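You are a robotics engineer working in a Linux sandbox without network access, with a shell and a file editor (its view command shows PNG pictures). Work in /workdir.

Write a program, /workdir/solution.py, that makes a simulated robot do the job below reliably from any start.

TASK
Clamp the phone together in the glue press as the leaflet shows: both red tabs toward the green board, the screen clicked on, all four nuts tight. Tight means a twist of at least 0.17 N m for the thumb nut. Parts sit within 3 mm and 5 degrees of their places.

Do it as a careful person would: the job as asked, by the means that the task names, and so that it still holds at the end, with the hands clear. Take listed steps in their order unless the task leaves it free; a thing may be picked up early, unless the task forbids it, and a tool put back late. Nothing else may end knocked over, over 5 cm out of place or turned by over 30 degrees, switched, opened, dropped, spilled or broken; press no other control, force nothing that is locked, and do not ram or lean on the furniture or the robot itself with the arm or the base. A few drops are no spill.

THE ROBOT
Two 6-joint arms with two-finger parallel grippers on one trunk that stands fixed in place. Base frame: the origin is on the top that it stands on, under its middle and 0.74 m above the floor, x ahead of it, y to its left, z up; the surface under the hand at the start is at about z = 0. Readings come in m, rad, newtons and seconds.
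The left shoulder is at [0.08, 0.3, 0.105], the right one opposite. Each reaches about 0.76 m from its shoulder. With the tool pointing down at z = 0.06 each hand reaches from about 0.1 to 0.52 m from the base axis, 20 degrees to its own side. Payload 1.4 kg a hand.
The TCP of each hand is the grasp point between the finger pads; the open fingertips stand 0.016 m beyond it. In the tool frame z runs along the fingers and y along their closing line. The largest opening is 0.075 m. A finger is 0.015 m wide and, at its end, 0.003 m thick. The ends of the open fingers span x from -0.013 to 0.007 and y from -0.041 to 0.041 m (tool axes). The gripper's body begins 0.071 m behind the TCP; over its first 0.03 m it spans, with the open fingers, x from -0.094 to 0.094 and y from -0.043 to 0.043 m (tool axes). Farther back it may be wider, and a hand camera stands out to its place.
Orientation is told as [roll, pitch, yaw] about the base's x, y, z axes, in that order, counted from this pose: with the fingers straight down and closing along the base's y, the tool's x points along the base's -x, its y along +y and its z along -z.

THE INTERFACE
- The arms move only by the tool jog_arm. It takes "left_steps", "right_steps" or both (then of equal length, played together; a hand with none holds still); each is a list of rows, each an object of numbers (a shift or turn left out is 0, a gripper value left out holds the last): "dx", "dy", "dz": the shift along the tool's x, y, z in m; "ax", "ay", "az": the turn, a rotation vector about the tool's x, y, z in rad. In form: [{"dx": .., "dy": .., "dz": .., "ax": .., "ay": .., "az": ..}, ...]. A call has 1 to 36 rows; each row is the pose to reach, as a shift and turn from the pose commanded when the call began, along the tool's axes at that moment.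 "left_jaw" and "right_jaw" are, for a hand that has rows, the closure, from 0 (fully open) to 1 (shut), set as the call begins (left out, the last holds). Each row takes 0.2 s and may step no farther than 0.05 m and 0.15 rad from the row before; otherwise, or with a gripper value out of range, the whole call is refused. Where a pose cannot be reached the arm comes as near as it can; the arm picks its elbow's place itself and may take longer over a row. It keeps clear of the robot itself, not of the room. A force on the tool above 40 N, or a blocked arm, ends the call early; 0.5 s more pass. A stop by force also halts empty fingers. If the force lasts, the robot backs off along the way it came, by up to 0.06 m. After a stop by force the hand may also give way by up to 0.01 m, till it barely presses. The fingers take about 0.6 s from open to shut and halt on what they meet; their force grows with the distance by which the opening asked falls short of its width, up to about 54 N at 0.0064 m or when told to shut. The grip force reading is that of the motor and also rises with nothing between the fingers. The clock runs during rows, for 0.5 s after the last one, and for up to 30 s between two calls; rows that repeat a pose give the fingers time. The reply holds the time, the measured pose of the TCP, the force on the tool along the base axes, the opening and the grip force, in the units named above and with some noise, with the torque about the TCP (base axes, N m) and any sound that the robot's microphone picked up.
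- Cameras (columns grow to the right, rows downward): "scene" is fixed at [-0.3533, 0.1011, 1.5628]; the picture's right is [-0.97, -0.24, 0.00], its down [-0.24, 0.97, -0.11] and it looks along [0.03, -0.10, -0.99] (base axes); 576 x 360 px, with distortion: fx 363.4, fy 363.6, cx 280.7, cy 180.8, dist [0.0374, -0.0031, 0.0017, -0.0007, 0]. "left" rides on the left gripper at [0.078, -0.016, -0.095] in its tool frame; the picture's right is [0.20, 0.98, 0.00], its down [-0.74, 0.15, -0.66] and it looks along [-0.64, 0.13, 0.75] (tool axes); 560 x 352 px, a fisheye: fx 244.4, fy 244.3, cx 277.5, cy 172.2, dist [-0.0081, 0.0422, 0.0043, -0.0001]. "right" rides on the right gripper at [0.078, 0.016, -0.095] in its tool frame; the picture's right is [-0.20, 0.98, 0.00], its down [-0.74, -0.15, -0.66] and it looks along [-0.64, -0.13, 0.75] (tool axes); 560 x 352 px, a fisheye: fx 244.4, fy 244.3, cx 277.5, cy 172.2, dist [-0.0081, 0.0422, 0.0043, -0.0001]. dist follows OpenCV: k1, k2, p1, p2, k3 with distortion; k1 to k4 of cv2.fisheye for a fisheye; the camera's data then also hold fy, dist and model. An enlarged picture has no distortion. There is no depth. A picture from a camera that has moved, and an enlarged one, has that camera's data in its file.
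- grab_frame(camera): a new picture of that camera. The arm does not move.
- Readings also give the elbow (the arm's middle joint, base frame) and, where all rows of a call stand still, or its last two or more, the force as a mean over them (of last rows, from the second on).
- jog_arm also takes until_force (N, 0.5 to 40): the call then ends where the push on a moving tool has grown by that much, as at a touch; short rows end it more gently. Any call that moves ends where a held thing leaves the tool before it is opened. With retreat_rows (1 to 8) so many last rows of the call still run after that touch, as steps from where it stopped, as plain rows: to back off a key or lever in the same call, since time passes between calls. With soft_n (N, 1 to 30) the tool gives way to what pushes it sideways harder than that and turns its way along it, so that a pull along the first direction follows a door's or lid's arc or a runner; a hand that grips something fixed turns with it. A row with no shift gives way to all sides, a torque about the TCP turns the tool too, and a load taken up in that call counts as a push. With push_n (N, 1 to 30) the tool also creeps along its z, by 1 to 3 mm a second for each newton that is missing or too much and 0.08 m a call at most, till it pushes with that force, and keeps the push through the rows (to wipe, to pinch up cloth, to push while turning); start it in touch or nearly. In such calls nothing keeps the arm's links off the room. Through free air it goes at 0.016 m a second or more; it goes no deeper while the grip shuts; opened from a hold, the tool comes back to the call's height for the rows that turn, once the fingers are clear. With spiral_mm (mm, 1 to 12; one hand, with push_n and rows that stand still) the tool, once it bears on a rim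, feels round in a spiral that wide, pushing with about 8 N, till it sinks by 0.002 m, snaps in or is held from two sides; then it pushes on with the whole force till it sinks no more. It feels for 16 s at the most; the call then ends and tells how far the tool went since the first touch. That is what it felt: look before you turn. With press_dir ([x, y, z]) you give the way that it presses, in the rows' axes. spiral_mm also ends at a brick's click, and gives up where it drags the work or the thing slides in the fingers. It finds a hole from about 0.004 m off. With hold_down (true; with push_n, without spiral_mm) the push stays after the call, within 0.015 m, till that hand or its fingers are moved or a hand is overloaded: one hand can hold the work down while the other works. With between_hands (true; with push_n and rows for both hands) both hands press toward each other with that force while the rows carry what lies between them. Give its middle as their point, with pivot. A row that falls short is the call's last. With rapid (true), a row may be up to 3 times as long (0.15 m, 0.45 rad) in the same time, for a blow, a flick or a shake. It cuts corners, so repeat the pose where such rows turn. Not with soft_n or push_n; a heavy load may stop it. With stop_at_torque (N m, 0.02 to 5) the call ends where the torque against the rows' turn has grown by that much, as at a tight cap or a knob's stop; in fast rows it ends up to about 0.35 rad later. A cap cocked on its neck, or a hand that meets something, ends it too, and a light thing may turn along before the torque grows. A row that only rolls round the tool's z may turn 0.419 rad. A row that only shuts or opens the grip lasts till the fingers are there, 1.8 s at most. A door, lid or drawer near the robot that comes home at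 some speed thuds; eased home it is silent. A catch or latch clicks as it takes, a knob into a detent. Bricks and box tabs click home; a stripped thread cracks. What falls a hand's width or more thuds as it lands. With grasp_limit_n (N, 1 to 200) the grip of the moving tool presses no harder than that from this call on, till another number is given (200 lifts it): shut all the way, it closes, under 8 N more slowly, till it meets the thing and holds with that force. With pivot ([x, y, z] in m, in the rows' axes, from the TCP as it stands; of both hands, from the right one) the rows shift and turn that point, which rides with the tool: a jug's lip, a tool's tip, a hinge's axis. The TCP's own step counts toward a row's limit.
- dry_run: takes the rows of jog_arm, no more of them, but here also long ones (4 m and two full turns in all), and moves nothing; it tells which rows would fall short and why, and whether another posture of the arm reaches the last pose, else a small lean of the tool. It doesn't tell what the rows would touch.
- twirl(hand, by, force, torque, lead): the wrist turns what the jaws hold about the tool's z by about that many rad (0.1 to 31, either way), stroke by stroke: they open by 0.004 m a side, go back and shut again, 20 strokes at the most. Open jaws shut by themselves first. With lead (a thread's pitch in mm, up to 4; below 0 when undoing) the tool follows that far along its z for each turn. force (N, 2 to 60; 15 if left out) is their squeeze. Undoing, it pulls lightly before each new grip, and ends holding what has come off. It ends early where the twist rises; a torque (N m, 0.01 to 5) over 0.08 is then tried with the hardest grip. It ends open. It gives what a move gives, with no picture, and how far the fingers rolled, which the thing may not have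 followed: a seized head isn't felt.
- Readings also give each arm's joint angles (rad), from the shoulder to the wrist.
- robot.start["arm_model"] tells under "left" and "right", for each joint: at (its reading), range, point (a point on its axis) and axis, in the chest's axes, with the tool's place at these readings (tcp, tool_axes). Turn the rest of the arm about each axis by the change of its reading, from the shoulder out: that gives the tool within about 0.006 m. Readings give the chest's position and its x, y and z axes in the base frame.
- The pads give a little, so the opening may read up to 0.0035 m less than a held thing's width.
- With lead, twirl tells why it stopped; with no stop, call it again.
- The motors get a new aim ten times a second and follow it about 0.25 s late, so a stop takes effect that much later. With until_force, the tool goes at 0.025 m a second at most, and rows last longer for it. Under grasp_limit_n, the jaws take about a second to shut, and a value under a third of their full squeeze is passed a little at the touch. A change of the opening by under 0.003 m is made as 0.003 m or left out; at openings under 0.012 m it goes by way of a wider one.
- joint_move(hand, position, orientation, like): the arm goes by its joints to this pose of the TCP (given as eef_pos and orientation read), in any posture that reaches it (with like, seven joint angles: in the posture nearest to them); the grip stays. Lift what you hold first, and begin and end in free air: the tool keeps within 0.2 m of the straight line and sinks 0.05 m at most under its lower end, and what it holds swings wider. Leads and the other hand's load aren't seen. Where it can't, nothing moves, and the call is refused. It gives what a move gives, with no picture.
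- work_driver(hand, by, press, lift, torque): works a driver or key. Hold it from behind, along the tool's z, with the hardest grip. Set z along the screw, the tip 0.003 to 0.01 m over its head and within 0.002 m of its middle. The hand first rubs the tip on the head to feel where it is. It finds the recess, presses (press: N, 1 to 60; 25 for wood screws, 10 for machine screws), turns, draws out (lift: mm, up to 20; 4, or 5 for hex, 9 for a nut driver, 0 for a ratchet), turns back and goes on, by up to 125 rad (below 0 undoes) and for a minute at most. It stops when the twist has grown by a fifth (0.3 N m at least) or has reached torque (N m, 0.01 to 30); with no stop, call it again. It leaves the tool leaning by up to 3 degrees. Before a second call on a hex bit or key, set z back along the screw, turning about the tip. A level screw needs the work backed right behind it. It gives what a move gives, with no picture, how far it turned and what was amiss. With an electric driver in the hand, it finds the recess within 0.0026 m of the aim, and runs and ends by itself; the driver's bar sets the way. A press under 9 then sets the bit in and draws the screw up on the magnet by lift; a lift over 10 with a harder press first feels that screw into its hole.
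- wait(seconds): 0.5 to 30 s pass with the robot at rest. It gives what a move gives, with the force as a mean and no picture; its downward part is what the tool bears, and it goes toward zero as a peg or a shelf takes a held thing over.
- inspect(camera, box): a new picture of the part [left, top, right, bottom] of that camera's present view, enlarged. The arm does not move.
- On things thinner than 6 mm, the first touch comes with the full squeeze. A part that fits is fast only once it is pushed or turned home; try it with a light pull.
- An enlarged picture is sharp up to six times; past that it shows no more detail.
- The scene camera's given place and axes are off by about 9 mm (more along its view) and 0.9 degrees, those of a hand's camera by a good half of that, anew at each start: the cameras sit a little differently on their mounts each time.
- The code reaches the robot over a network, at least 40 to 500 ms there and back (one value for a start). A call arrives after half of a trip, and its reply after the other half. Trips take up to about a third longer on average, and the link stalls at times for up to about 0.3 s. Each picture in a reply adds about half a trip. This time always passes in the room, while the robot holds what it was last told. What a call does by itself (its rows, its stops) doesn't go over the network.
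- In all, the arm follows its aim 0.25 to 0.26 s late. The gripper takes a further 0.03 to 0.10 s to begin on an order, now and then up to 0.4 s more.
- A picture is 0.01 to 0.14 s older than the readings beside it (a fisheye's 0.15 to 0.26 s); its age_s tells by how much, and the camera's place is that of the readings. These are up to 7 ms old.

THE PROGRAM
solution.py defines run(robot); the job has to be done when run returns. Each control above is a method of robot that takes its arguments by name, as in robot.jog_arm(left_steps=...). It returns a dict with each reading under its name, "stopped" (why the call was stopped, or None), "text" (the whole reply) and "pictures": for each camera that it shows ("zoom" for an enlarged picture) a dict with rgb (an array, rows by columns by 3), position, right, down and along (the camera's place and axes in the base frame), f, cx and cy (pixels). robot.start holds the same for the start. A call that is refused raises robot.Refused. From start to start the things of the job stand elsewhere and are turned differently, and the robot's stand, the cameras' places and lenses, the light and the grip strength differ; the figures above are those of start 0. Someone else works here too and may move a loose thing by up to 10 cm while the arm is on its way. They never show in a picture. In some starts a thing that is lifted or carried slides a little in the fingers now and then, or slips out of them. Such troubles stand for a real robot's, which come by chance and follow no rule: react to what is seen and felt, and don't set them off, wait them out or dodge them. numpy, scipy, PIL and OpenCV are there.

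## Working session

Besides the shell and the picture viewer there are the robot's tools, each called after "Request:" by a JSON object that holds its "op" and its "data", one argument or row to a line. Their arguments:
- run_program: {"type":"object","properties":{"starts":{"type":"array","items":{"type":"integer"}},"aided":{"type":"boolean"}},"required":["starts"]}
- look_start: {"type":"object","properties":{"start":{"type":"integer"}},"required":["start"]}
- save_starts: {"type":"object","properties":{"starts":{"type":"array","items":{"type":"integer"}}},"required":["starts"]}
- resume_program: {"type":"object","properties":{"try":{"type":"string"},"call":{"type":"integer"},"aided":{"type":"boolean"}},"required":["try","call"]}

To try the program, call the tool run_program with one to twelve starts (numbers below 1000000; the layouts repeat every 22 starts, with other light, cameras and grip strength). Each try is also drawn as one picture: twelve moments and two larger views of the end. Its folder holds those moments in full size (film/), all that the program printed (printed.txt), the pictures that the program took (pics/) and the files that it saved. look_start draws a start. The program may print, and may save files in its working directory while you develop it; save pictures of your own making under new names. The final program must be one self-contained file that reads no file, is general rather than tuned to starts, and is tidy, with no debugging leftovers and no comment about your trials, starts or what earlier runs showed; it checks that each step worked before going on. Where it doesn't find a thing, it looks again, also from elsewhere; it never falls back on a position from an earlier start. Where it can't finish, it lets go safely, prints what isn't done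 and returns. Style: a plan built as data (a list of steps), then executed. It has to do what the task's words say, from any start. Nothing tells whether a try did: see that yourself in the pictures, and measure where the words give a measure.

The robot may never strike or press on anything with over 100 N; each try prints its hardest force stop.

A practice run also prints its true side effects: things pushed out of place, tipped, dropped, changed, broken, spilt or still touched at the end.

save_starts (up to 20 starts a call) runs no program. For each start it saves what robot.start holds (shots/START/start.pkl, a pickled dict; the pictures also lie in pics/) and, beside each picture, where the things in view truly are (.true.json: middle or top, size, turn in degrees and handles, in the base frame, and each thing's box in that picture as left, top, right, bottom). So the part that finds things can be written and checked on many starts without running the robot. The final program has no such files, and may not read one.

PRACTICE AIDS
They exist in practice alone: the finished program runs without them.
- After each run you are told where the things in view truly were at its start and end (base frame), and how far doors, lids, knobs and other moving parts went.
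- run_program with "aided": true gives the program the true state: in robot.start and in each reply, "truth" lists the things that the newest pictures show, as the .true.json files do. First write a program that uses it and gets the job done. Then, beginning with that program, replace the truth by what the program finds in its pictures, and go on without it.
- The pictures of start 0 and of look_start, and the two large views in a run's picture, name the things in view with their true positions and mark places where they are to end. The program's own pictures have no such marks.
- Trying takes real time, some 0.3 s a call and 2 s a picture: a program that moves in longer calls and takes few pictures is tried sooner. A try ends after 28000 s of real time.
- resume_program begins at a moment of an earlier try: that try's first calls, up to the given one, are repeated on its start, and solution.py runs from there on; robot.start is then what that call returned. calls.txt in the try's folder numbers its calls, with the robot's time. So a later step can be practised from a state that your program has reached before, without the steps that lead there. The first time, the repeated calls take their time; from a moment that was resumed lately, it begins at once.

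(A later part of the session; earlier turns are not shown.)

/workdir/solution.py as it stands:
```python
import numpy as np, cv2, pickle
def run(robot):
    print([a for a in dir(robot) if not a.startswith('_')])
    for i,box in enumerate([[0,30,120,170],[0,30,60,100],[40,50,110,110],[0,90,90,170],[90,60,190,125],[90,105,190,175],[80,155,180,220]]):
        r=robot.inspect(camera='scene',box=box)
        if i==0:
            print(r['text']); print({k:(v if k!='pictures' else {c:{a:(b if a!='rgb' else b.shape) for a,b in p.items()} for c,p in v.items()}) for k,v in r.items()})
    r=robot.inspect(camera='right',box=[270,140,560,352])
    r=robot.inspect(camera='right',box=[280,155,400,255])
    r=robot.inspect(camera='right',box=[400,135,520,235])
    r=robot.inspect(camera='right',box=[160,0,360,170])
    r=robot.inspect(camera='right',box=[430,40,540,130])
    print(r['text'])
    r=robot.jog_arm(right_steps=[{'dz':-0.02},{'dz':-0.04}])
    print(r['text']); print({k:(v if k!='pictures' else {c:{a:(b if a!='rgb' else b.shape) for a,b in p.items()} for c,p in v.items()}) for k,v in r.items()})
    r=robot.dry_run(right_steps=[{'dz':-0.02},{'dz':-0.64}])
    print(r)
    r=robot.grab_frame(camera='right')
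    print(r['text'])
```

Request:
{"op": "run_program", "data": {
  "starts": [0],
  "aided": true
}}

```text
start 0: the program ran to its end; ended at 2 s after 15 calls; force stops 0; side effects: none; picture: runs/003_start0/film.png
truly, at the start (base frame, m): end stop middle [0.433, -0.056, 0.013], turned 12.0 degrees; end stop middle [0.349, -0.11, 0.013], turned 180.0 degrees; open phone body middle [0.238, 0.121, 0.015], turned -91.0 degrees; slim battery middle [0.11, -0.015, 0.002], turned 87.0 degrees; press pad middle [0.247, -0.312, 0.016], turned -85.0 degrees; pressure plate middle [0.347, -0.294, 0.025], turned 83.0 degrees; clamp bar middle [0.411, -0.298, 0.017], turned 5.0 degrees; clamp bar middle [0.461, -0.293, 0.017], turned 5.0 degrees; replacement screen middle [0.334, 0.12, 0.013], turned -91.0 degrees; thumb nut middle [0.179, 0.006, 0.007], turned -65.0 degrees; thumb nut middle [0.089, 0.181, 0.007], turned 2.0 degrees; thumb nut middle [0.239, 0.024, 0.007], turned 79.0 degrees; thumb nut middle [0.151, -0.137, 0.007], turned 92.0 degrees; parts rest middle [0.349, -0.303, 0.006], turned -85.0 degrees; scrap tray middle [0.37, 0.41, 0.012], turned -90.0 degrees; parts rest middle [0.331, 0.12, 0.006], turned -91.0 degrees
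truly, at the end (base frame, m): end stop middle [0.433, -0.056, 0.013], turned 12.0 degrees; end stop middle [0.349, -0.11, 0.013], turned 180.0 degrees; open phone body middle [0.238, 0.121, 0.015], turned -91.0 degrees; slim battery middle [0.11, -0.015, 0.002], turned 87.0 degrees; press pad middle [0.247, -0.312, 0.016], turned -85.0 degrees; pressure plate middle [0.347, -0.294, 0.025], turned 83.0 degrees; clamp bar middle [0.411, -0.298, 0.017], turned 5.0 degrees; clamp bar middle [0.461, -0.293, 0.017], turned 5.0 degrees; replacement screen middle [0.334, 0.12, 0.013], turned -91.0 degrees; thumb nut middle [0.179, 0.006, 0.007], turned -65.0 degrees; thumb nut middle [0.089, 0.181, 0.007], turned 2.0 degrees; thumb nut middle [0.239, 0.024, 0.007], turned 79.0 degrees; thumb nut middle [0.151, -0.137, 0.007], turned 92.0 degrees; parts rest middle [0.349, -0.303, 0.006], turned -85.0 degrees; scrap tray middle [0.37, 0.41, 0.012], turned -90.0 degrees; parts rest middle [0.331, 0.12, 0.006], turned -91.0 degrees
reaches the last pose from here)', 'right hand would fall short': 'row 1, 2 (row 1: joint 4 at its end (1 is at the shoulder); short by 0.019 m and 0.0 rad; no clear posture reaches the last pose from here)', 'truth': [{'name': 'end stop', 'centre': [0.433, -0.056, 0.013], 'size': [0.032, 0.076, 0.026], 'yaw': 12.0, 'tilt': 0, 'foot_top_z': [0.0, 0.026]}, {'name': 'end stop', 'centre': [0.349, -0.11, 0.013], 'size': [0.032, 0.076, 0.026], 'yaw': 180.0, 'tilt': 0, 'foot_top_z': [0.0, 0.026]}, {'name': 'open phone body', 'centre': [0.238, 0.121, 0.015], 'size': [0.124, 0.058, 0.006], 'yaw': -91.0, 'tilt': 0, 'foot_top_z': [0.012, 0.019]}, {'name': 'slim battery', 'centre': [0.11, -0.015, 0.002], 'size': [0.065, 0.036, 0.004], 'yaw': 87.0, 'tilt': 0, 'foot_top_z':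 [0.0, 0.004]}, {'name': 'press pad', 'centre': [0.247, -0.312, 0.016], 'size': [0.122, 0.057, 0.008], 'yaw': -85.0, 'tilt': 0, 'foot_top_z': [0.012, 0.02]}, {'name': 'pressure plate', 'centre': [0.347, -0.294, 0.025], 'size': [0.123, 0.058, 0.026], 'yaw': 83.0, 'tilt': 0, 'foot_top_z': [0.012, 0.038]}, {'name': 'clamp bar', 'centre': [0.411, -0.298, 0.017], 'size': [0.018, 0.12, 0.01], 'yaw': 5.0, 'tilt': 0, 'foot_top_z': [0.012, 0.022]}, {'name': 'clamp bar', 'centre': [0.461, -0.293, 0.017], 'size': [0.018, 0.12, 0.01], 'yaw': 5.0, 'tilt': 0, 'foot_top_z': [0.012, 0.022]}, {'name': 'replacement screen', 'centre': [0.334, 0.12, 0.013], 'size': [0.124, 0.058, 0.002], 'yaw': -91.0, 'tilt': 0, 'foot_top_z': [0.012, 0.014]}, {'name': 'thumb nut', 'centre': [0.179, 0.006, 0.007], 'size': [0.024, 0.024, 0.014], 'yaw': -65.0, 'tilt': 0, 'foot_top_z': [0.0, 0.014]}, {'name': 'thumb nut', 'centre': [0.089, 0.181, 0.007], 'size': [0.024, 0.024, 0.014], 'yaw': 2.0, 'tilt': 0, 'foot_top_z': [0.0, 0.014]}, {'name': 'thumb nut', 'centre': [0.239, 0.024, 0.007], 'size': [0.024, 0.024, 0.014], 'yaw': 79.0, 'tilt': 0, 'foot_top_z': [0.0, 0.014]}, {'name': 'thumb nut', 'centre': [0.151, -0.137, 0.007], 'size': [0.024, 0.024, 0.014], 'yaw': 92.0, 'tilt': 0, 'foot_top_z': [0.0, 0.014]}, {'name': 'parts rest', 'centre': [0.349, -0.303, 0.006], 'size': [0.072, 0.28, 0.012], 'yaw': -85.0, 'tilt': 0, 'foot_top_z': [0.0, 0.012]}, {'name': 'scrap tray', 'centre': [0.37, 0.41, 0.012], 'size': [0.11, 0.1, 0.024], 'yaw': -90.0, 'tilt': 0, 'foot_top_z': [0.0, 0.024]}, {'name': 'parts rest', 'centre': [0.331, 0.12, 0.006], 'size': [0.072, 0.26, 0.012], 'yaw': -91.0, 'tilt': 0, 'foot_top_z': [0.0, 0.012]}], 'pictures': {}}
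taken
```

```bash
cd /workdir; ls -R runs/003_start0; cut -c1-1200 runs/003_start0/printed.txt | head -70; cat runs/003_start0/calls.txt
```

```text
runs/003_start0:
calls.txt
film
film.png
pics
printed.txt
solution.py

runs/003_start0/film:
00_0s.png
01_0s.png
02_0s.png
03_0s.png
04_0s.png
05_0s.png
06_2s.png
07_2s.png
08_2s.png
09_2s.png
10_2s.png
11_2s.png

runs/003_start0/pics:
000_left.json
000_left.png
000_right.json
000_right.png
000_scene.json
000_scene.png
001_zoom.json
001_zoom.png
002_zoom.json
002_zoom.png
003_zoom.json
003_zoom.png
004_zoom.json
004_zoom.png
005_zoom.json
005_zoom.png
006_zoom.json
006_zoom.png
007_zoom.json
007_zoom.png
008_zoom.json
008_zoom.png
009_zoom.json
009_zoom.png
010_zoom.json
010_zoom.png
011_zoom.json
011_zoom.png
012_zoom.json
012_zoom.png
015_right.json
015_right.png
['Refused', 'start']
2.59 times; it has an f, cx and cy of its own
{'stopped': None, 'text': '2.59 times; it has an f, cx and cy of its own', '2.59 times; it has an f, cx and cy of its own': '', 'truth': [{'name': 'end stop', 'centre': [0.433, -0.056, 0.013], 'size': [0.032, 0.076, 0.026], 'yaw': 12.0, 'tilt': 0, 'foot_top_z': [0.0, 0.026]}, {'name': 'end stop', 'centre': [0.349, -0.11, 0.013], 'size': [0.032, 0.076, 0.026], 'yaw': 180.0, 'tilt': 0, 'foot_top_z': [0.0, 0.026]}, {'name': 'open phone body', 'centre': [0.238, 0.121, 0.015], 'size': [0.124, 0.058, 0.006], 'yaw': -91.0, 'tilt': 0, 'foot_top_z': [0.012, 0.019]}, {'name': 'slim battery', 'centre': [0.11, -0.015, 0.002], 'size': [0.065, 0.036, 0.004], 'yaw': 87.0, 'tilt': 0, 'foot_top_z': [0.0, 0.004]}, {'name': 'press pad', 'centre': [0.247, -0.312, 0.016], 'size': [0.122, 0.057, 0.008], 'yaw': -85.0, 'tilt': 0, 'foot_top_z': [0.012, 0.02]}, {'name': 'pressure plate', 'centre': [0.347, -0.294, 0.025],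 'size': [0.123, 0.058, 0.026], 'yaw': 83.0, 'tilt': 0, 'foot_top_z': [0.012, 0.038]}, {'name': 'clamp bar', 'centre': [0.411, -0.298, 0.017], 'size': [0.018, 0.12, 0.01], 'yaw': 5.0, 'tilt': 0, 'foot_top_z': [0.012, 0.022]}, {'name': 'clamp bar', 'centre': [0.461, -0.293, 0.017], 'size': [0
1.18 times; it has an f, cx and cy of its own
t: 2.2
left_eef_pos: [0.3995, 0.2966, 0.1305]
left_orientation: [-0.005, -0.009, 0.007]
left_contact_force: [-0.8, -0.4, -1.0]
left_ft_torque: [-0.01, 0.01, 0.0]
left_gripper_width: 0.0749
left_finger_force: 0.0
left_joint angles: [0.005, 0.431, 0.0, 1.274, 1.428, 1.566, 0.012]
left_elbow: [0.1903, 0.299, 0.3451]
right_eef_pos: [0.4003, -0.2976, 0.155]
right_orientation: [0.009, -0.016, -0.009]
right_contact_force: [-3.5, 0.1, -1.7]
right_ft_torque: [-0.02, -0.01, 0.0]
right_gripper_width: 0.0749
right_finger_force: 0.1
right_joint angles: [0.002, 0.445, 0.0, 1.155, 1.525, 1.562, 0.01]
right_elbow: [0.194, -0.2999, 0.3432]
right hand out of reach, approached as far as the arm can: row 2 (row 2: joint 4 at its end (1 is at the shoulder); short by 0.016 m and 0.0 rad)
right joints allow a turn about the tool's z of: [2.094, -2.094]
chest position: [0.0, 0.0, 0.1052]
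chest axes: [[1.0, 0.0, 0.0], [0.0, 1.0, 0.0], [0.0, 0.0, 1.0]]
{'stopped': None, 'text': "t: 2.2\nleft_eef_pos: [0.3995, 0.2966, 0.1305]\nleft_orientation: [-0.005, -0.009, 0.007]\nleft_contact_force: [-0.8, -0.4, -1.0]\nleft_ft_torque: [-0.01, 0.01, 0.0]\nleft_gripper_width: 0.0749\nleft_finger_force: 0.0\nleft_joint angles: [0.005, 0.431, 0.0, 1.274, 1.428, 1.566, 0.012]\nleft_elbow: [0.1903, 0.299, 0.3451]\nright_eef_pos: [0.4003, -0.2976, 0.155]\nright_orientation: [0.009, -0.016, -0.009]\nright_contact_force: [-3.5, 0.1, -1.7]\nright_ft_torque: [-0.02, -0.01, 0.0]\nright_gripper_width: 0.0749\nright_finger_force: 0.1\nright_joint angles: [0.002, 0.445, 0.0, 1.155, 1.525, 1.562, 0.01]\nright_elbow: [0.194, -0.2999, 0.3432]\nright hand out of reach, approached as far as the arm can: row 2 (row 2: joint 4 at its end (1 is at the shoulder); short by 0.016 m and 0.0 rad)\nright joints allow a turn about the tool's z of: [2.094, -2.094]\nchest position: [0.0, 0.0, 0.1052]\nchest axes: [[1.0, 0.0, 0.0], [0.0, 1.0, 0.0], [0.0, 0.0, 1.0]]", 't': 2.2, 'left_eef_pos': [0.3995, 0.2966, 0.1305], 'left_orientation': [-0.005, -0.009, 0.007], 'left_contact_force': [-0.8, -0.4, -1.0], 'left_ft_torque': [-0.01, 0.01, 0.0], 'left_gripper_width': 0.0749, 'le
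{'stopped': None, 'text': 'right hand would fall short: row 1, 2 (row 1: joint 4 at its end (1 is at the shoulder); short by 0.019 m and 0.0 rad; no clear posture reaches the last pose from here)', 'right hand would fall short': 'row 1, 2 (row 1: joint 4 at its end (1 is at the shoulder); short by 0.019 m and 0.0 rad; no clear posture reaches the last pose from here)', 'truth': [{'name': 'end stop', 'centre': [0.433, -0.056, 0.013], 'size': [0.032, 0.076, 0.026], 'yaw': 12.0, 'tilt': 0, 'foot_top_z': [0.0, 0.026]}, {'name': 'end stop', 'centre': [0.349, -0.11, 0.013], 'size': [0.032, 0.076, 0.026], 'yaw': 180.0, 'tilt': 0, 'foot_top_z': [0.0, 0.026]}, {'name': 'open phone body', 'centre': [0.238, 0.121, 0.015], 'size': [0.124, 0.058, 0.006], 'yaw': -91.0, 'tilt': 0, 'foot_top_z': [0.012, 0.019]}, {'name': 'slim battery', 'centre': [0.11, -0.015, 0.002], 'size': [0.065, 0.036, 0.004], 'yaw': 87.0, 'tilt': 0, 'foot_top_z': [0.0, 0.004]}, {'name': 'press pad', 'centre': [0.247, -0.312, 0.016], 'size': [0.122, 0.057, 0.008], 'yaw': -85.0, 'tilt': 0, 'foot_top_z': [0.012, 0.02]}, {'name': 'pressure plate', 'centre': [0.347, -0.294, 0.025], 'size': [0.123, 0.058, 0.026], 'yaw': 83.0, 'ti
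taken
1 0.1 s inspect
2 0.2 s inspect
3 0.3 s inspect
4 0.4 s inspect
5 0.5 s inspect
6 0.6 s inspect
7 0.7 s inspect
8 0.7 s inspect
9 0.9 s inspect
10 1.0 s inspect
11 1.1 s inspect
12 1.1 s inspect
13 2.2 s jog_arm
14 2.2 s dry_run
15 2.3 s grab_frame
```

View /workdir/runs/003_start0/pics/001_zoom.png

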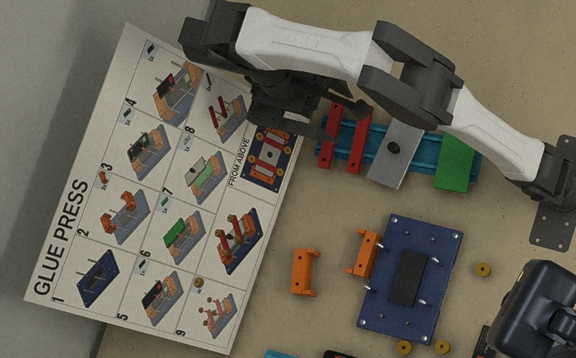

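View /workdir/runs/003_start0/pics/008_zoom.png

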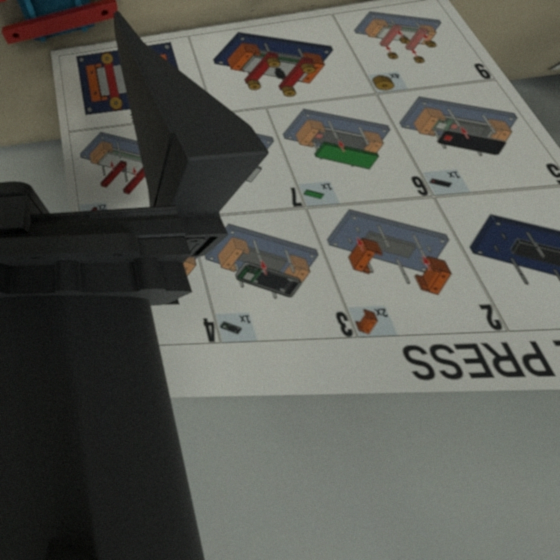

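View /workdir/runs/003_start0/pics/006_zoom.png

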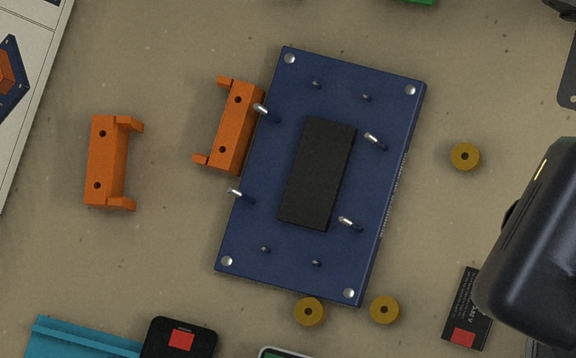

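View /workdir/runs/003_start0/film.png

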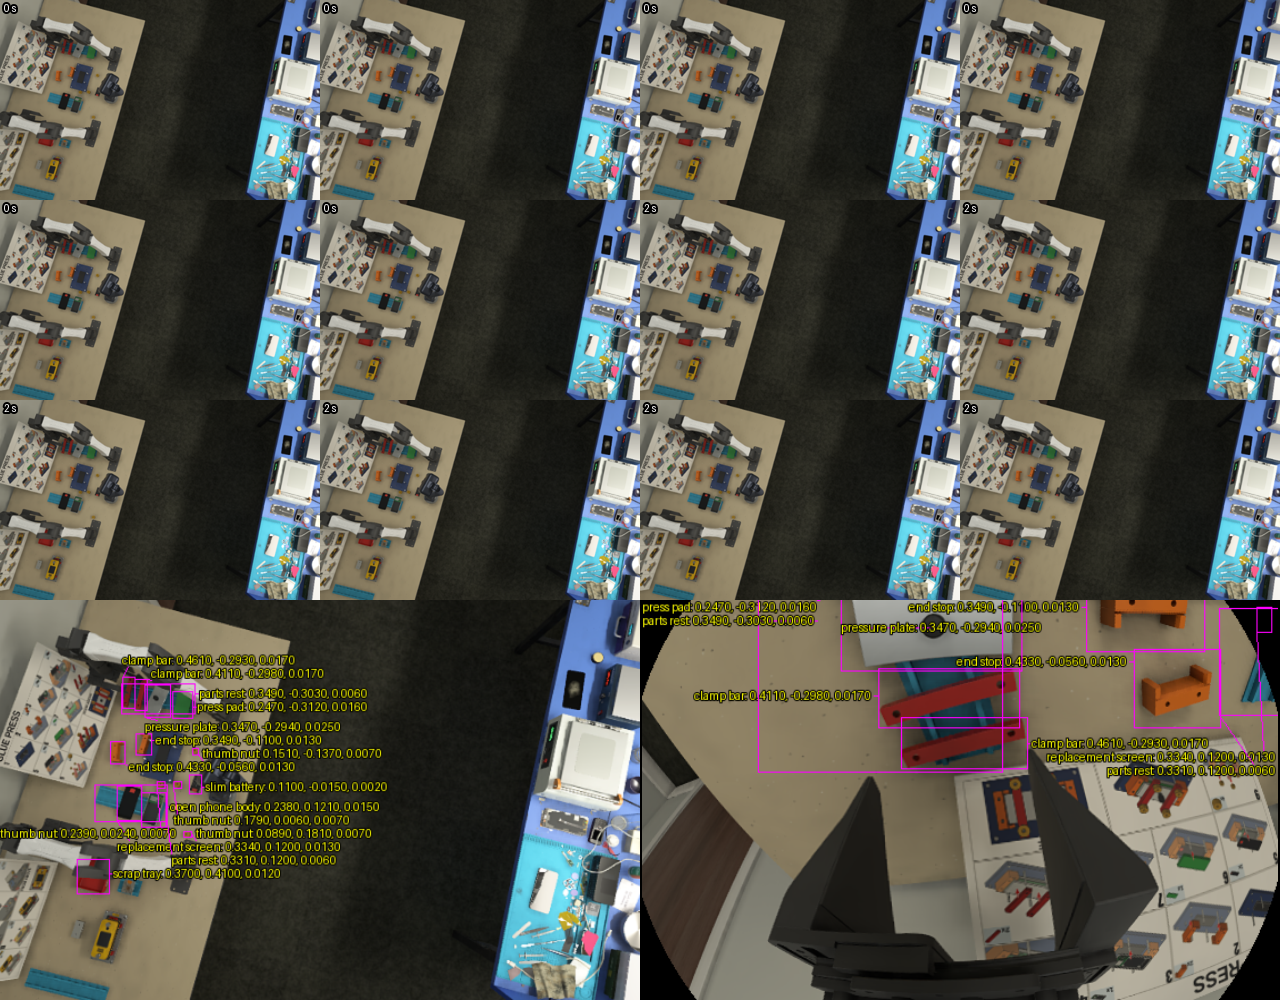

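```bash
cd /workdir; cat runs/003_start0/pics/008_zoom.json; echo; cat runs/003_start0/pics/006_zoom.json; echo; cat runs/003_start0/pics/011_zoom.json; echo;  cat runs/003_start0/pics/012_zoom.json; echo; python3 - <<'E'
import pickle,numpy as np
np.set_printoptions(precision=4,suppress=True,linewidth=150)
from scipy.spatial.transform import Rotation as Ro
for i in [0,1,5,7,11]:
    s=pickle.load(open(f'/workdir/shots/{i}/start.pkl','rb'))
    for h in ['left','right']:
        m=s['arm_model'][h]
        # bring to zero configuration
        P=np.array(m['point']);A=np.array(m['axis']);q=np.array(m['at']);tcp=np.array(m['tcp']);T=np.array(m['tool_axes'])
        for j in range(7):
            if j==2: continue
            R=Ro.from_rotvec(-A[j]/np.linalg.norm(A[j])*q[j]).as_matrix()
            P[j+1:]=(P[j+1:]-P[j])@R.T+P[j];A[j+1:]=A[j+1:]@R.T;tcp=R@(tcp-P[j])+P[j];T=T@R.T
        if i==0: print(h,'\n',np.hstack([P,A]),'\n',tcp,'\n',T)
        else: print(h,P[6],tcp)
        o=s[h+'_orientation'];R=Ro.from_euler('xyz',o).as_matrix()@np.diag([-1,1,-1])
        p=s['pictures'][h];C=np.array([p['right'],p['down'],p['along']]).T
        print('  cam in tool',R.T@(p['position']-s[h+'_eef_pos']),(R.T@C).T.ravel(),p['cx'],p['cy'],p['fy'],p['dist'])
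E
```

```text
{"position": [0.3209, -0.2801, 0.2257], "right": [0.208, 0.9781, 0.0108], "down": [0.7328, -0.1631, 0.6607], "along": [0.6479, -0.1296, -0.7506], "f": 236.7, "cx": 52.3, "cy": 52.3, "age_s": 0.234}
{"position": [-0.3533, 0.1011, 1.5628], "right": [-0.9708, -0.24, 0.0], "down": [-0.2386, 0.9652, -0.1068], "along": [0.0256, -0.1037, -0.9943], "f": 1867.1, "cx": 1004.7, "cy": 388.2, "age_s": 0.035}
{"position": [0.3209, -0.2801, 0.2257], "right": [0.208, 0.9781, 0.0108], "down": [0.7328, -0.1631, 0.6607], "along": [0.6479, -0.1296, -0.7506], "f": 533.8, "cx": 334.9, "cy": 527.8, "age_s": 0.211}
{"position": [0.3209, -0.2801, 0.2257], "right": [0.208, 0.9781, 0.0108], "down": [0.7328, -0.1631, 0.6607], "along": [0.6479, -0.1296, -0.7506], "f": 288.1, "cx": -58.0, "cy": 617.7, "age_s": 0.211}
left 
 [[ 0.06    0.3    -0.0409  0.      0.     -1.    ]
 [ 0.08    0.3     0.      0.0001  1.      0.    ]
 [ 0.08    0.3     0.      0.      0.      0.    ]
 [ 0.08    0.3     0.264   0.0001  1.      0.    ]
 [ 0.0199  0.3     0.5091  0.0001  1.     -0.    ]
 [-0.0196  0.3     0.5831 -1.      0.0001 -0.0001]
 [ 0.0199  0.2648  0.583  -0.      1.      0.0001]] 
 [0.064  0.1337 0.5831] 
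 [[ 1.     -0.      0.0001]
 [-0.     -0.0001  1.    ]
 [ 0.     -1.     -0.0001]]
  cam in tool [ 0.0765 -0.0163 -0.0951] [ 0.2043  0.9789  0.0008 -0.7382  0.1546 -0.6567 -0.643   0.1336  0.7542] 277.5 172.2 244.3 [-0.0081  0.0422  0.0043 -0.0001]
right 
 [[ 0.06   -0.3    -0.0409  0.      0.      1.    ]
 [ 0.08   -0.3    -0.      0.      1.      0.    ]
 [ 0.08   -0.3    -0.      0.      0.      0.    ]
 [ 0.08   -0.3     0.2641  0.      1.     -0.    ]
 [ 0.02   -0.3     0.509   0.      1.     -0.    ]
 [-0.0194 -0.3     0.583   1.     -0.      0.0002]
 [ 0.02   -0.2646  0.5831 -0.      1.      0.    ]] 
 [ 0.064  -0.1337  0.583 ] 
 [[ 1.     -0.      0.0002]
 [ 0.0001 -0.0001 -1.    ]
 [-0.      1.      0.    ]]
  cam in tool [ 0.0775  0.0168 -0.0953] [-0.2013  0.9796 -0.0002 -0.7386 -0.152  -0.6568 -0.6433 -0.1322  0.7541] 277.5 172.2 244.3 [-0.0081  0.0422  0.0043 -0.0001]
left [0.02   0.2646 0.583 ] [0.064  0.1336 0.5829]
  cam in tool [ 0.0764 -0.0155 -0.095 ] [ 0.2003  0.9798 -0.0012 -0.7383  0.1501 -0.6575 -0.6441  0.1325  0.7535] 277.5 172.2 244.3 [-0.0081  0.0422  0.0043 -0.0001]
right [ 0.02   -0.2646  0.583 ] [ 0.0641 -0.1337  0.583 ]
  cam in tool [ 0.0787  0.0167 -0.0954] [-0.2055  0.9787 -0.0013 -0.7376 -0.1558 -0.657  -0.6432 -0.134   0.7538] 277.5 172.2 244.3 [-0.0081  0.0422  0.0043 -0.0001]
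left [0.0199 0.2647 0.583 ] [0.064  0.1337 0.5831]
  cam in tool [ 0.0747 -0.0168 -0.0927] [ 0.2032  0.9791 -0.0011 -0.7391  0.1528 -0.6561 -0.6422  0.1342  0.7547] 277.5 172.2 244.3 [-0.0081  0.0422  0.0043 -0.0001]
right [ 0.02   -0.2647  0.5829] [ 0.064  -0.1337  0.5829]
  cam in tool [ 0.0777  0.0171 -0.0952] [-0.2036  0.9791  0.0007 -0.7386 -0.153  -0.6566 -0.6427 -0.1341  0.7542] 277.5 172.2 244.3 [-0.0081  0.0422  0.0043 -0.0001]
left [0.0199 0.2646 0.583 ] [0.064  0.1336 0.5831]
  cam in tool [ 0.0792 -0.0161 -0.0955] [ 0.2025  0.9793 -0.0012 -0.7389  0.152  -0.6564 -0.6427  0.1338  0.7544] 277.5 172.2 244.3 [-0.0081  0.0422  0.0043 -0.0001]
right [ 0.0201 -0.2647  0.5831] [ 0.0641 -0.1337  0.583 ]
  cam in tool [ 0.0775  0.0154 -0.0953] [-0.2033  0.9791 -0.0009 -0.7387 -0.154  -0.6562 -0.6426 -0.1328  0.7546] 277.5 172.2 244.3 [-0.0081  0.0422  0.0043 -0.0001]
left [0.0199 0.2647 0.5831] [0.064  0.1337 0.5831]
  cam in tool [ 0.0785 -0.0173 -0.0953] [ 0.2009  0.9796 -0.0014 -0.7388  0.1506 -0.657  -0.6434  0.1329  0.754 ] 277.5 172.2 244.3 [-0.0081  0.0422  0.0043 -0.0001]
right [ 0.02   -0.2647  0.5831] [ 0.0639 -0.1336  0.5831]
  cam in tool [ 0.0773  0.0159 -0.0956] [-0.2042  0.9789  0.0009 -0.7378 -0.1533 -0.6575 -0.6435 -0.135   0.7535] 277.5 172.2 244.3 [-0.0081  0.0422  0.0043 -0.0001]
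```

View /workdir/runs/003_start0/pics/011_zoom.png

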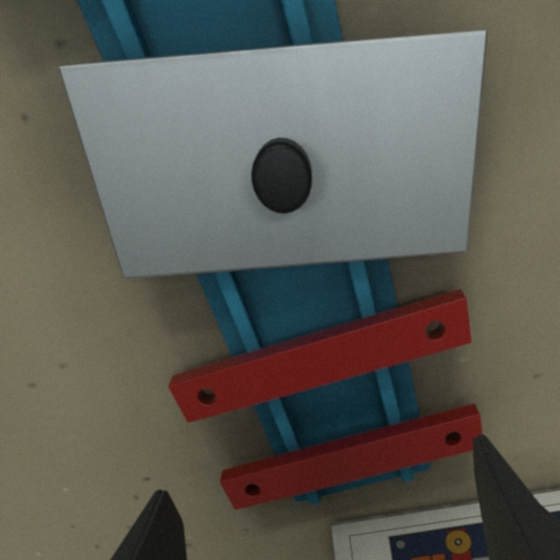

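```bash
cd /workdir; mkdir -p dev; cat > dev/base.py <<'E'
import numpy as np, cv2, pickle, time
from scipy.spatial.transform import Rotation as Ro
np.set_printoptions(precision=4,suppress=True,linewidth=170)
DOWN=np.diag([-1.,1,-1])
def rv(v): return Ro.from_rotvec(v).as_matrix()
def lg(R): return Ro.from_matrix(R).as_rotvec()
def rpy(r,p,y): return Ro.from_euler('xyz',[r,p,y]).as_matrix()@DOWN
def torpy(R): return Ro.from_matrix(R@DOWN).as_euler('xyz')
class Kin:
    def __init__(s,m,chest=np.array([0,0,.1052])):
        k=[0,1,3,4,5,6]
        s.P=np.array(m['point'])[k]+chest;A=np.array(m['axis'])[k];s.A=A/np.linalg.norm(A,axis=1)[:,None]
        s.q0=np.array(m['at'])[k];s.rng=np.array(m['range'])[k];s.tcp=np.array(m['tcp'])+chest
        u,_,vt=np.linalg.svd(np.array(m['tool_axes']).T);s.T=u@vt
    def fk(s,q,jac=False):
        R=np.eye(3);t=np.zeros(3);Ps=[];As=[]
        for j in range(6):
            Ps.append(R@s.P[j]+t);As.append(R@s.A[j])
            Q=cv2.Rodrigues(s.A[j]*(q[j]-s.q0[j]))[0]
            t=t+R@(s.P[j]-Q@s.P[j]);R=R@Q
        p=R@s.tcp+t;Rt=R@s.T
        if jac:
            As=np.array(As);return p,Rt,np.vstack([np.cross(As,p-np.array(Ps)).T,As.T])
        return p,Rt
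    def ik(s,p,R,q):
        q=np.array(q,float)
        for i in range(60):
            pp,RR,J=s.fk(q,True);e=np.r_[p-pp,cv2.Rodrigues(R@RR.T)[0].ravel()]
            if np.abs(e).max()<1e-6:break
            d=np.linalg.solve(J.T@J+1e-5*np.eye(6),J.T@e);q+=d*min(1,.4/np.abs(d).max())
        return q,np.abs(e).max()<1e-4 and np.min(np.minimum(q-s.rng[:,0],s.rng[:,1]-q))
def Q(r,h): return np.array(r[h+'_joint angles'])[[0,1,3,4,5,6]]
def pose(r,h): return np.array(r[h+'_eef_pos']),rpy(*r[h+'_orientation'])
class Dev:
    def __init__(s,robot):
        s.r=robot;s.last=robot.start;s.cmd={h:pose(robot.start,h) for h in('left','right')};s.log=[]
        s.kin={h:Kin(robot.start['arm_model'][h]) for h in('left','right')} if 'arm_model' in robot.start else None
    def go(s,h,p,R,v=.03,w=.12,hold=0,**kw):
        p0,R0=s.cmd[h];p=np.array(p,float);d=R0.T@(p-p0);a=lg(R0.T@R)
        n=int(max(1,np.ceil(np.linalg.norm(d)/v),np.ceil(np.linalg.norm(a)/w)))
        rows=[dict(zip(['dx','dy','dz','ax','ay','az'],map(float,np.r_[d,a]*min(1,(i+1)/n)))) for i in range(n+hold)]
        if 'jaw' in kw: kw[h+'_jaw']=kw.pop('jaw')
        r=s.r.jog_arm(**{h+'_steps':rows},**kw);s.cmd[h]=(p,R);s.last=r
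        if r['stopped'] or 'reach' in r['text']: print(r['stopped'],[l for l in r['text'].split('\n') if 'reach' in l])
        return r
    def shot(s,cam,box=None,tag=''):
        r=s.r.inspect(camera=cam,box=[int(b) for b in box]) if box is not None else s.r.grab_frame(camera=cam)
        p=list(r['pictures'].values())[0];s.log.append(dict(tag=tag,cam=cam,pic=p,read={k:v for k,v in s.last.items() if k not in('pictures',)},truth=r.get('truth')))
        return p
    def save(s): pickle.dump(s.log,open('log.pkl','wb'))
E
cat > tmp/reach.py <<'E'
import sys;sys.path.insert(0,'/workdir/dev')
from base import *
s=pickle.load(open('/workdir/shots/0/start.pkl','rb'))
k=Kin(s['arm_model']['right']);q0=Q(s,'right')
print(k.fk(q0),pose(s,'right'))
for z in [0.0,.03,.06,.1,.13,.16,.2]:
    row=''
    for r in np.arange(.04,.62,.02):
        q,ok=k.ik(np.array([.06+r,-.3,z]),DOWN,q0);row+=' %5.2f'%(ok if ok else -9)
    print(z,row)
print('  ',''.join(' %5.2f'%r for r in np.arange(.04,.62,.02)))
for p,o in [((.33,-.12,.22),(0,-.8,.2)),((.36,-.12,.22),(0,-.9,0)),((.36,-.12,.2),(0,-.7,0))]:
    print(k.ik(np.array(p),rpy(*o),q0),rpy(*o)[:,2])
E
python3 tmp/reach.py
```

```text
(array([ 0.3995, -0.2971,  0.131 ]), array([[-0.9999,  0.007 ,  0.0078],
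       [ 0.007 ,  0.9999,  0.0088],
       [-0.0077,  0.0089, -0.9999]])) (array([ 0.3991, -0.2967,  0.1308]), array([[-1.    ,  0.0069,  0.0071],
       [ 0.007 ,  0.9999,  0.009 ],
       [-0.007 ,  0.009 , -0.9999]]))
0.0   0.26  0.30  0.34  0.40  0.46  0.52  0.59  0.66  0.73  0.74  0.72  0.71  0.69  0.66  0.63  0.59  0.55  0.50  0.44  0.37  0.29  0.17 -9.00 -9.00 -9.00 -9.00 -9.00 -9.00 -9.00
0.03   0.29  0.37  0.44  0.49  0.53  0.57  0.59  0.60  0.61  0.61  0.60  0.59  0.57  0.55  0.52  0.48  0.44  0.40  0.34  0.27  0.18  0.02 -9.00 -9.00 -9.00 -9.00 -9.00 -9.00 -9.00
0.06   0.17  0.24  0.30  0.35  0.40  0.43  0.45  0.47  0.48  0.48  0.48  0.47  0.45  0.43  0.41  0.37  0.33  0.29  0.23  0.15  0.04 -9.00 -9.00 -9.00 -9.00 -9.00 -9.00 -9.00 -9.00
0.1   0.02  0.09  0.14  0.19  0.23  0.26  0.29  0.30  0.31  0.32  0.32  0.31  0.30  0.28  0.25  0.22  0.18  0.13  0.06 -0.04 -9.00 -9.00 -9.00 -9.00 -9.00 -9.00 -9.00 -9.00 -9.00
0.13  -0.08 -0.02  0.03  0.07  0.11  0.14  0.17  0.18  0.20  0.20  0.20  0.19  0.18  0.16  0.13  0.10  0.05 -0.01 -0.10 -9.00 -9.00 -9.00 -9.00 -9.00 -9.00 -9.00 -9.00 -9.00 -9.00
0.16  -0.17 -0.12 -0.08 -0.04 -0.00  0.03  0.05  0.07  0.08  0.08  0.08  0.07  0.06  0.04  0.01 -0.03 -0.09 -0.17 -9.00 -9.00 -9.00 -9.00 -9.00 -9.00 -9.00 -9.00 -9.00 -9.00 -9.00
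0.2  -0.30 -0.26 -0.22 -0.18 -0.15 -0.13 -0.11 -0.09 -0.08 -0.08 -0.08 -0.09 -0.11 -0.14 -0.18 -0.24 -0.35 -9.00 -9.00 -9.00 -9.00 -9.00 -9.00 -9.00 -9.00 -9.00 -9.00 -9.00 -9.00
     0.04  0.06  0.08  0.10  0.12  0.14  0.16  0.18  0.20  0.22  0.24  0.26  0.28  0.30  0.32  0.34  0.36  0.38  0.40  0.42  0.44  0.46  0.48  0.50  0.52  0.54  0.56  0.58  0.60
(array([ 0.7255, -0.2634,  1.824 ,  0.8536,  1.9389,  0.3839]), np.float64(0.6822813486467062)) [ 0.7031  0.1425 -0.6967]
(array([ 0.7402, -0.1947,  1.8154,  0.7718,  2.1274,  0.5164]), np.float64(0.7641083569138323)) [ 0.7833  0.     -0.6216]
(array([ 0.6715, -0.0714,  1.6881,  0.9421,  1.9832,  0.5461]), np.float64(0.5937478247650195)) [ 0.6442  0.     -0.7648]
```

```bash
cd /workdir; cat > dev/e1.py <<'E'
def run(robot):
    d=Dev(robot)
    d.go('right',[.38,-.27,.2],rpy(0,-.5,0.1))
    d.go('right',[.40,-.12,.30],rpy(0,-.95,0.15))
    d.shot('right',tag='leaf')
    for b in [[130,0,290,160],[270,0,430,160],[200,60,360,220]]: d.shot('right',b,tag='leaf')
    d.go('right',[.42,-.10,.24],rpy(0,-.85,0.15))
    d.shot('right',tag='leaf')
    for b in [[130,0,290,160],[270,0,430,160],[200,60,360,220]]: d.shot('right',b,tag='leaf')
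    d.go('right',[.36,-.08,.16],rpy(0,-.2,0.15))
    d.go('right',[.31,-.07,.14],rpy(0,0,0.15))
    d.shot('right',tag='base')
    d.shot('right',[150,0,400,200],tag='base')
    d.go('right',[.25,-.07,.14],rpy(0,0,0.15))
    d.shot('right',tag='base')
    d.shot('right',[150,0,400,200],tag='base')
    d.go('left',[.30,.13,.12],rpy(0,0,-0.15))
    d.shot('left',tag='phone')
    d.shot('left',[150,0,400,200],tag='phone')
    d.go('left',[.24,.13,.08],rpy(0,0,-0.15))
    d.shot('left',tag='phone')
    d.shot('left',[150,0,400,200],tag='phone')
    d.save()
E
cat dev/base.py dev/e1.py > solution.py
```

```text
(no output)
```

Request:
{"op": "run_program", "data": {
  "starts": [0]
}}

```text
start 0: the program ran to its end; ended at 14 s after 24 calls; force stops 0; side effects: none; picture: runs/004_start0/film.png
truly, at the start (base frame, m): end stop middle [0.433, -0.056, 0.013], turned 12.0 degrees; end stop middle [0.349, -0.11, 0.013], turned 180.0 degrees; open phone body middle [0.238, 0.121, 0.015], turned -91.0 degrees; slim battery middle [0.11, -0.015, 0.002], turned 87.0 degrees; press pad middle [0.247, -0.312, 0.016], turned -85.0 degrees; pressure plate middle [0.347, -0.294, 0.025], turned 83.0 degrees; clamp bar middle [0.411, -0.298, 0.017], turned 5.0 degrees; clamp bar middle [0.461, -0.293, 0.017], turned 5.0 degrees; replacement screen middle [0.334, 0.12, 0.013], turned -91.0 degrees; thumb nut middle [0.179, 0.006, 0.007], turned -65.0 degrees; thumb nut middle [0.089, 0.181, 0.007], turned 2.0 degrees; thumb nut middle [0.239, 0.024, 0.007], turned 79.0 degrees; thumb nut middle [0.151, -0.137, 0.007], turned 92.0 degrees; parts rest middle [0.349, -0.303, 0.006], turned -85.0 degrees; scrap tray middle [0.37, 0.41, 0.012], turned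 -90.0 degrees; parts rest middle [0.331, 0.12, 0.006], turned -91.0 degrees
truly, at the end (base frame, m): end stop middle [0.433, -0.056, 0.013], turned 12.0 degrees; end stop middle [0.349, -0.11, 0.013], turned 180.0 degrees; open phone body middle [0.238, 0.121, 0.015], turned -91.0 degrees; slim battery middle [0.11, -0.015, 0.002], turned 87.0 degrees; press pad middle [0.247, -0.312, 0.016], turned -85.0 degrees; pressure plate middle [0.347, -0.294, 0.025], turned 83.0 degrees; clamp bar middle [0.411, -0.298, 0.017], turned 5.0 degrees; clamp bar middle [0.461, -0.293, 0.017], turned 5.0 degrees; replacement screen middle [0.334, 0.12, 0.013], turned -91.0 degrees; thumb nut middle [0.179, 0.006, 0.007], turned -65.0 degrees; thumb nut middle [0.089, 0.181, 0.007], turned 2.0 degrees; thumb nut middle [0.239, 0.024, 0.007], turned 79.0 degrees; thumb nut middle [0.151, -0.137, 0.007], turned 92.0 degrees; parts rest middle [0.331, 0.12, 0.006], turned -91.0 degrees; parts rest middle [0.349, -0.303, 0.006], turned -85.0 degrees; cracked lcd middle [0.24, 0.42, 0.015], turned -90.0 degrees
```

```bash
cd /workdir; ls runs/004_start0 runs/004_start0/pics | tr '\n' ' '; cat runs/004_start0/printed.txt; cat > tmp/tile.py <<'E'
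import sys,cv2,numpy as np
# tile.py out cols size rot files...
out=sys.argv[1];cols=int(sys.argv[2]);S=int(sys.argv[3]);rot=int(sys.argv[4]);ims=[]
for f in sys.argv[5:]:
    im=cv2.imread(f)
    if rot: im=im[::-1,::-1].copy()
    k=S/im.shape[1];im=cv2.resize(im,None,fx=k,fy=k,interpolation=cv2.INTER_AREA if k<1 else cv2.INTER_CUBIC)
    cv2.putText(im,f.split('/')[-1][:-4],(3,14),0,.45,(0,255,255),1);ims.append(im)
rows=[]
for i in range(0,len(ims),cols):
    r=ims[i:i+cols];H=max(a.shape[0] for a in r);row=np.zeros((H,S*cols,3),np.uint8)
    for j,a in enumerate(r): row[:a.shape[0],j*S:j*S+a.shape[1]]=a[:,:S]
    rows.append(row)
cv2.imwrite(out,np.vstack(rows))
E
python3 tmp/tile.py tmp/a.png 3 560 1 runs/004_start0/pics/00[3-69]_*.png runs/004_start0/pics/010_*.png
```

```text
runs/004_start0: calls.txt film film.png log.pkl pics printed.txt solution.py  runs/004_start0/pics: 000_left.json 000_left.png 000_right.json 000_right.png 000_scene.json 000_scene.png 003_right.json 003_right.png 004_zoom.json 004_zoom.png 005_zoom.json 005_zoom.png 006_zoom.json 006_zoom.png 009_right.json 009_right.png 010_zoom.json 010_zoom.png 011_zoom.json 011_zoom.png 012_zoom.json 012_zoom.png 015_right.json 015_right.png 016_zoom.json 016_zoom.png 018_right.json 018_right.png 019_zoom.json 019_zoom.png 022_left.json 022_left.png 023_zoom.json 023_zoom.png 025_left.json 025_left.png 026_zoom.json 026_zoom.png 
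```

View /workdir/tmp/a.png

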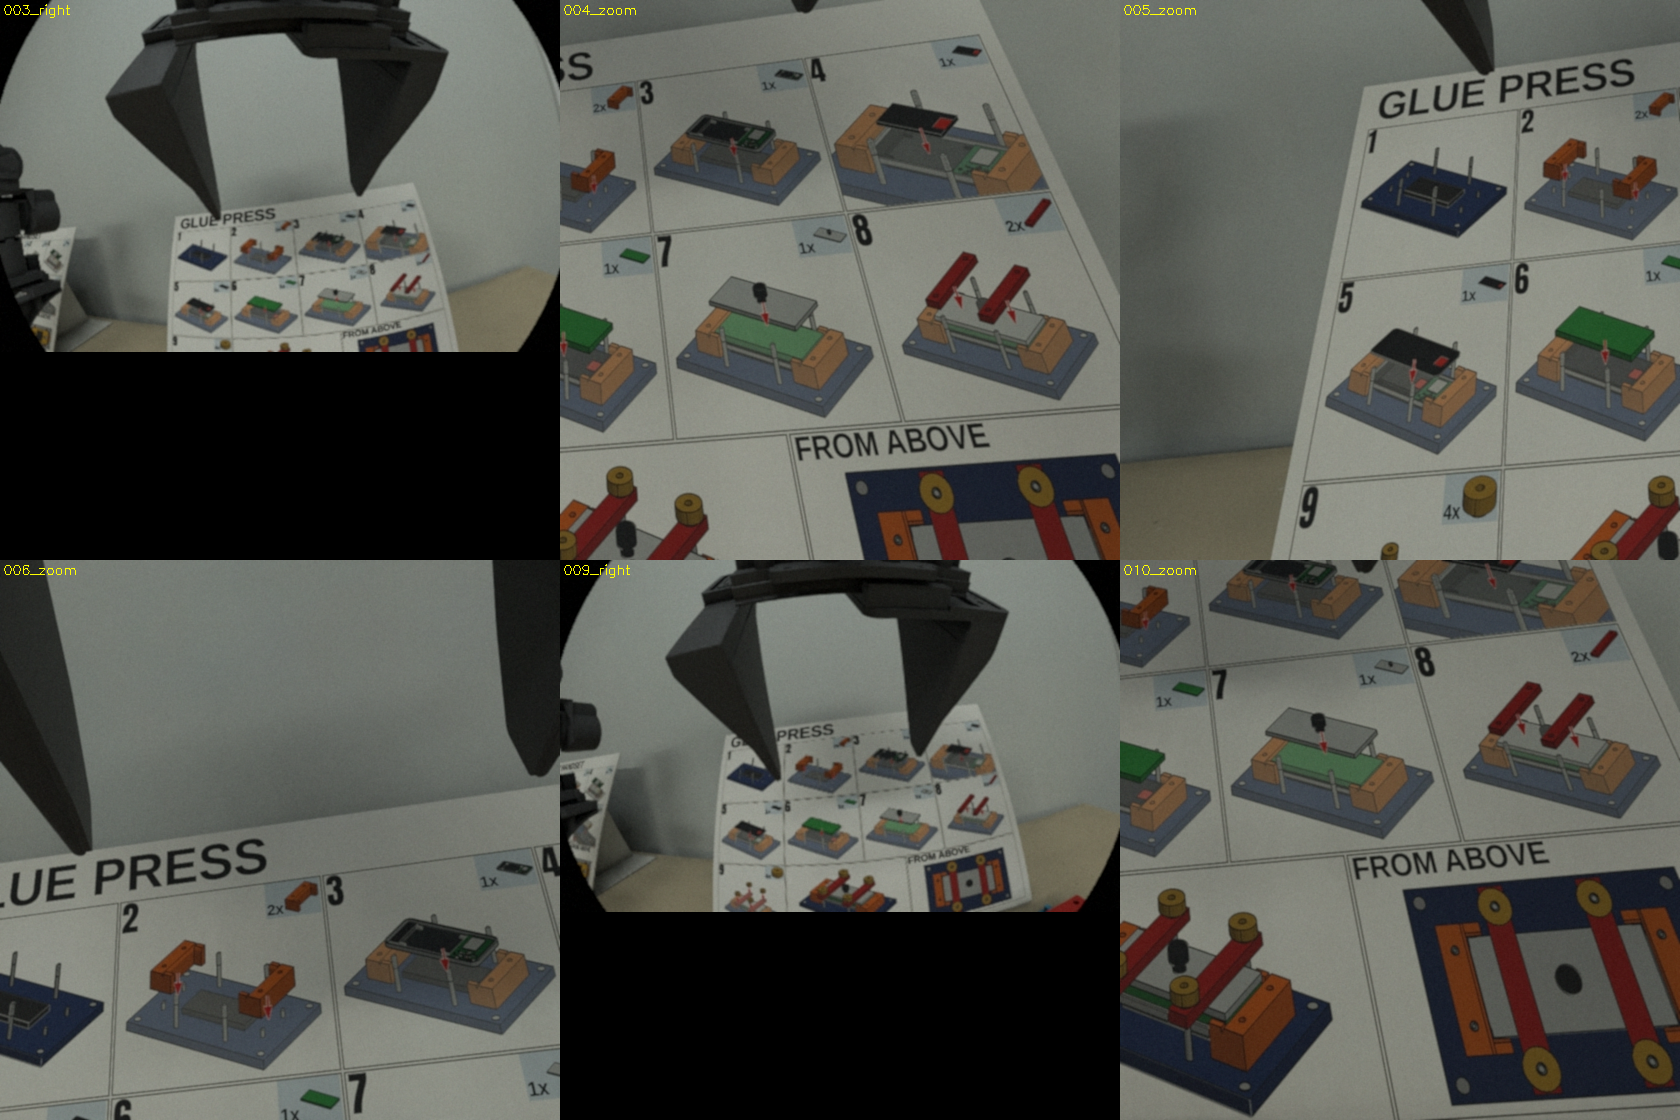

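```bash
cd /workdir; python3 tmp/tile.py tmp/a.png 3 560 0 runs/004_start0/pics/01[5689]_*.png runs/004_start0/pics/02[2356]_*.png
```

```text
(no output)
```

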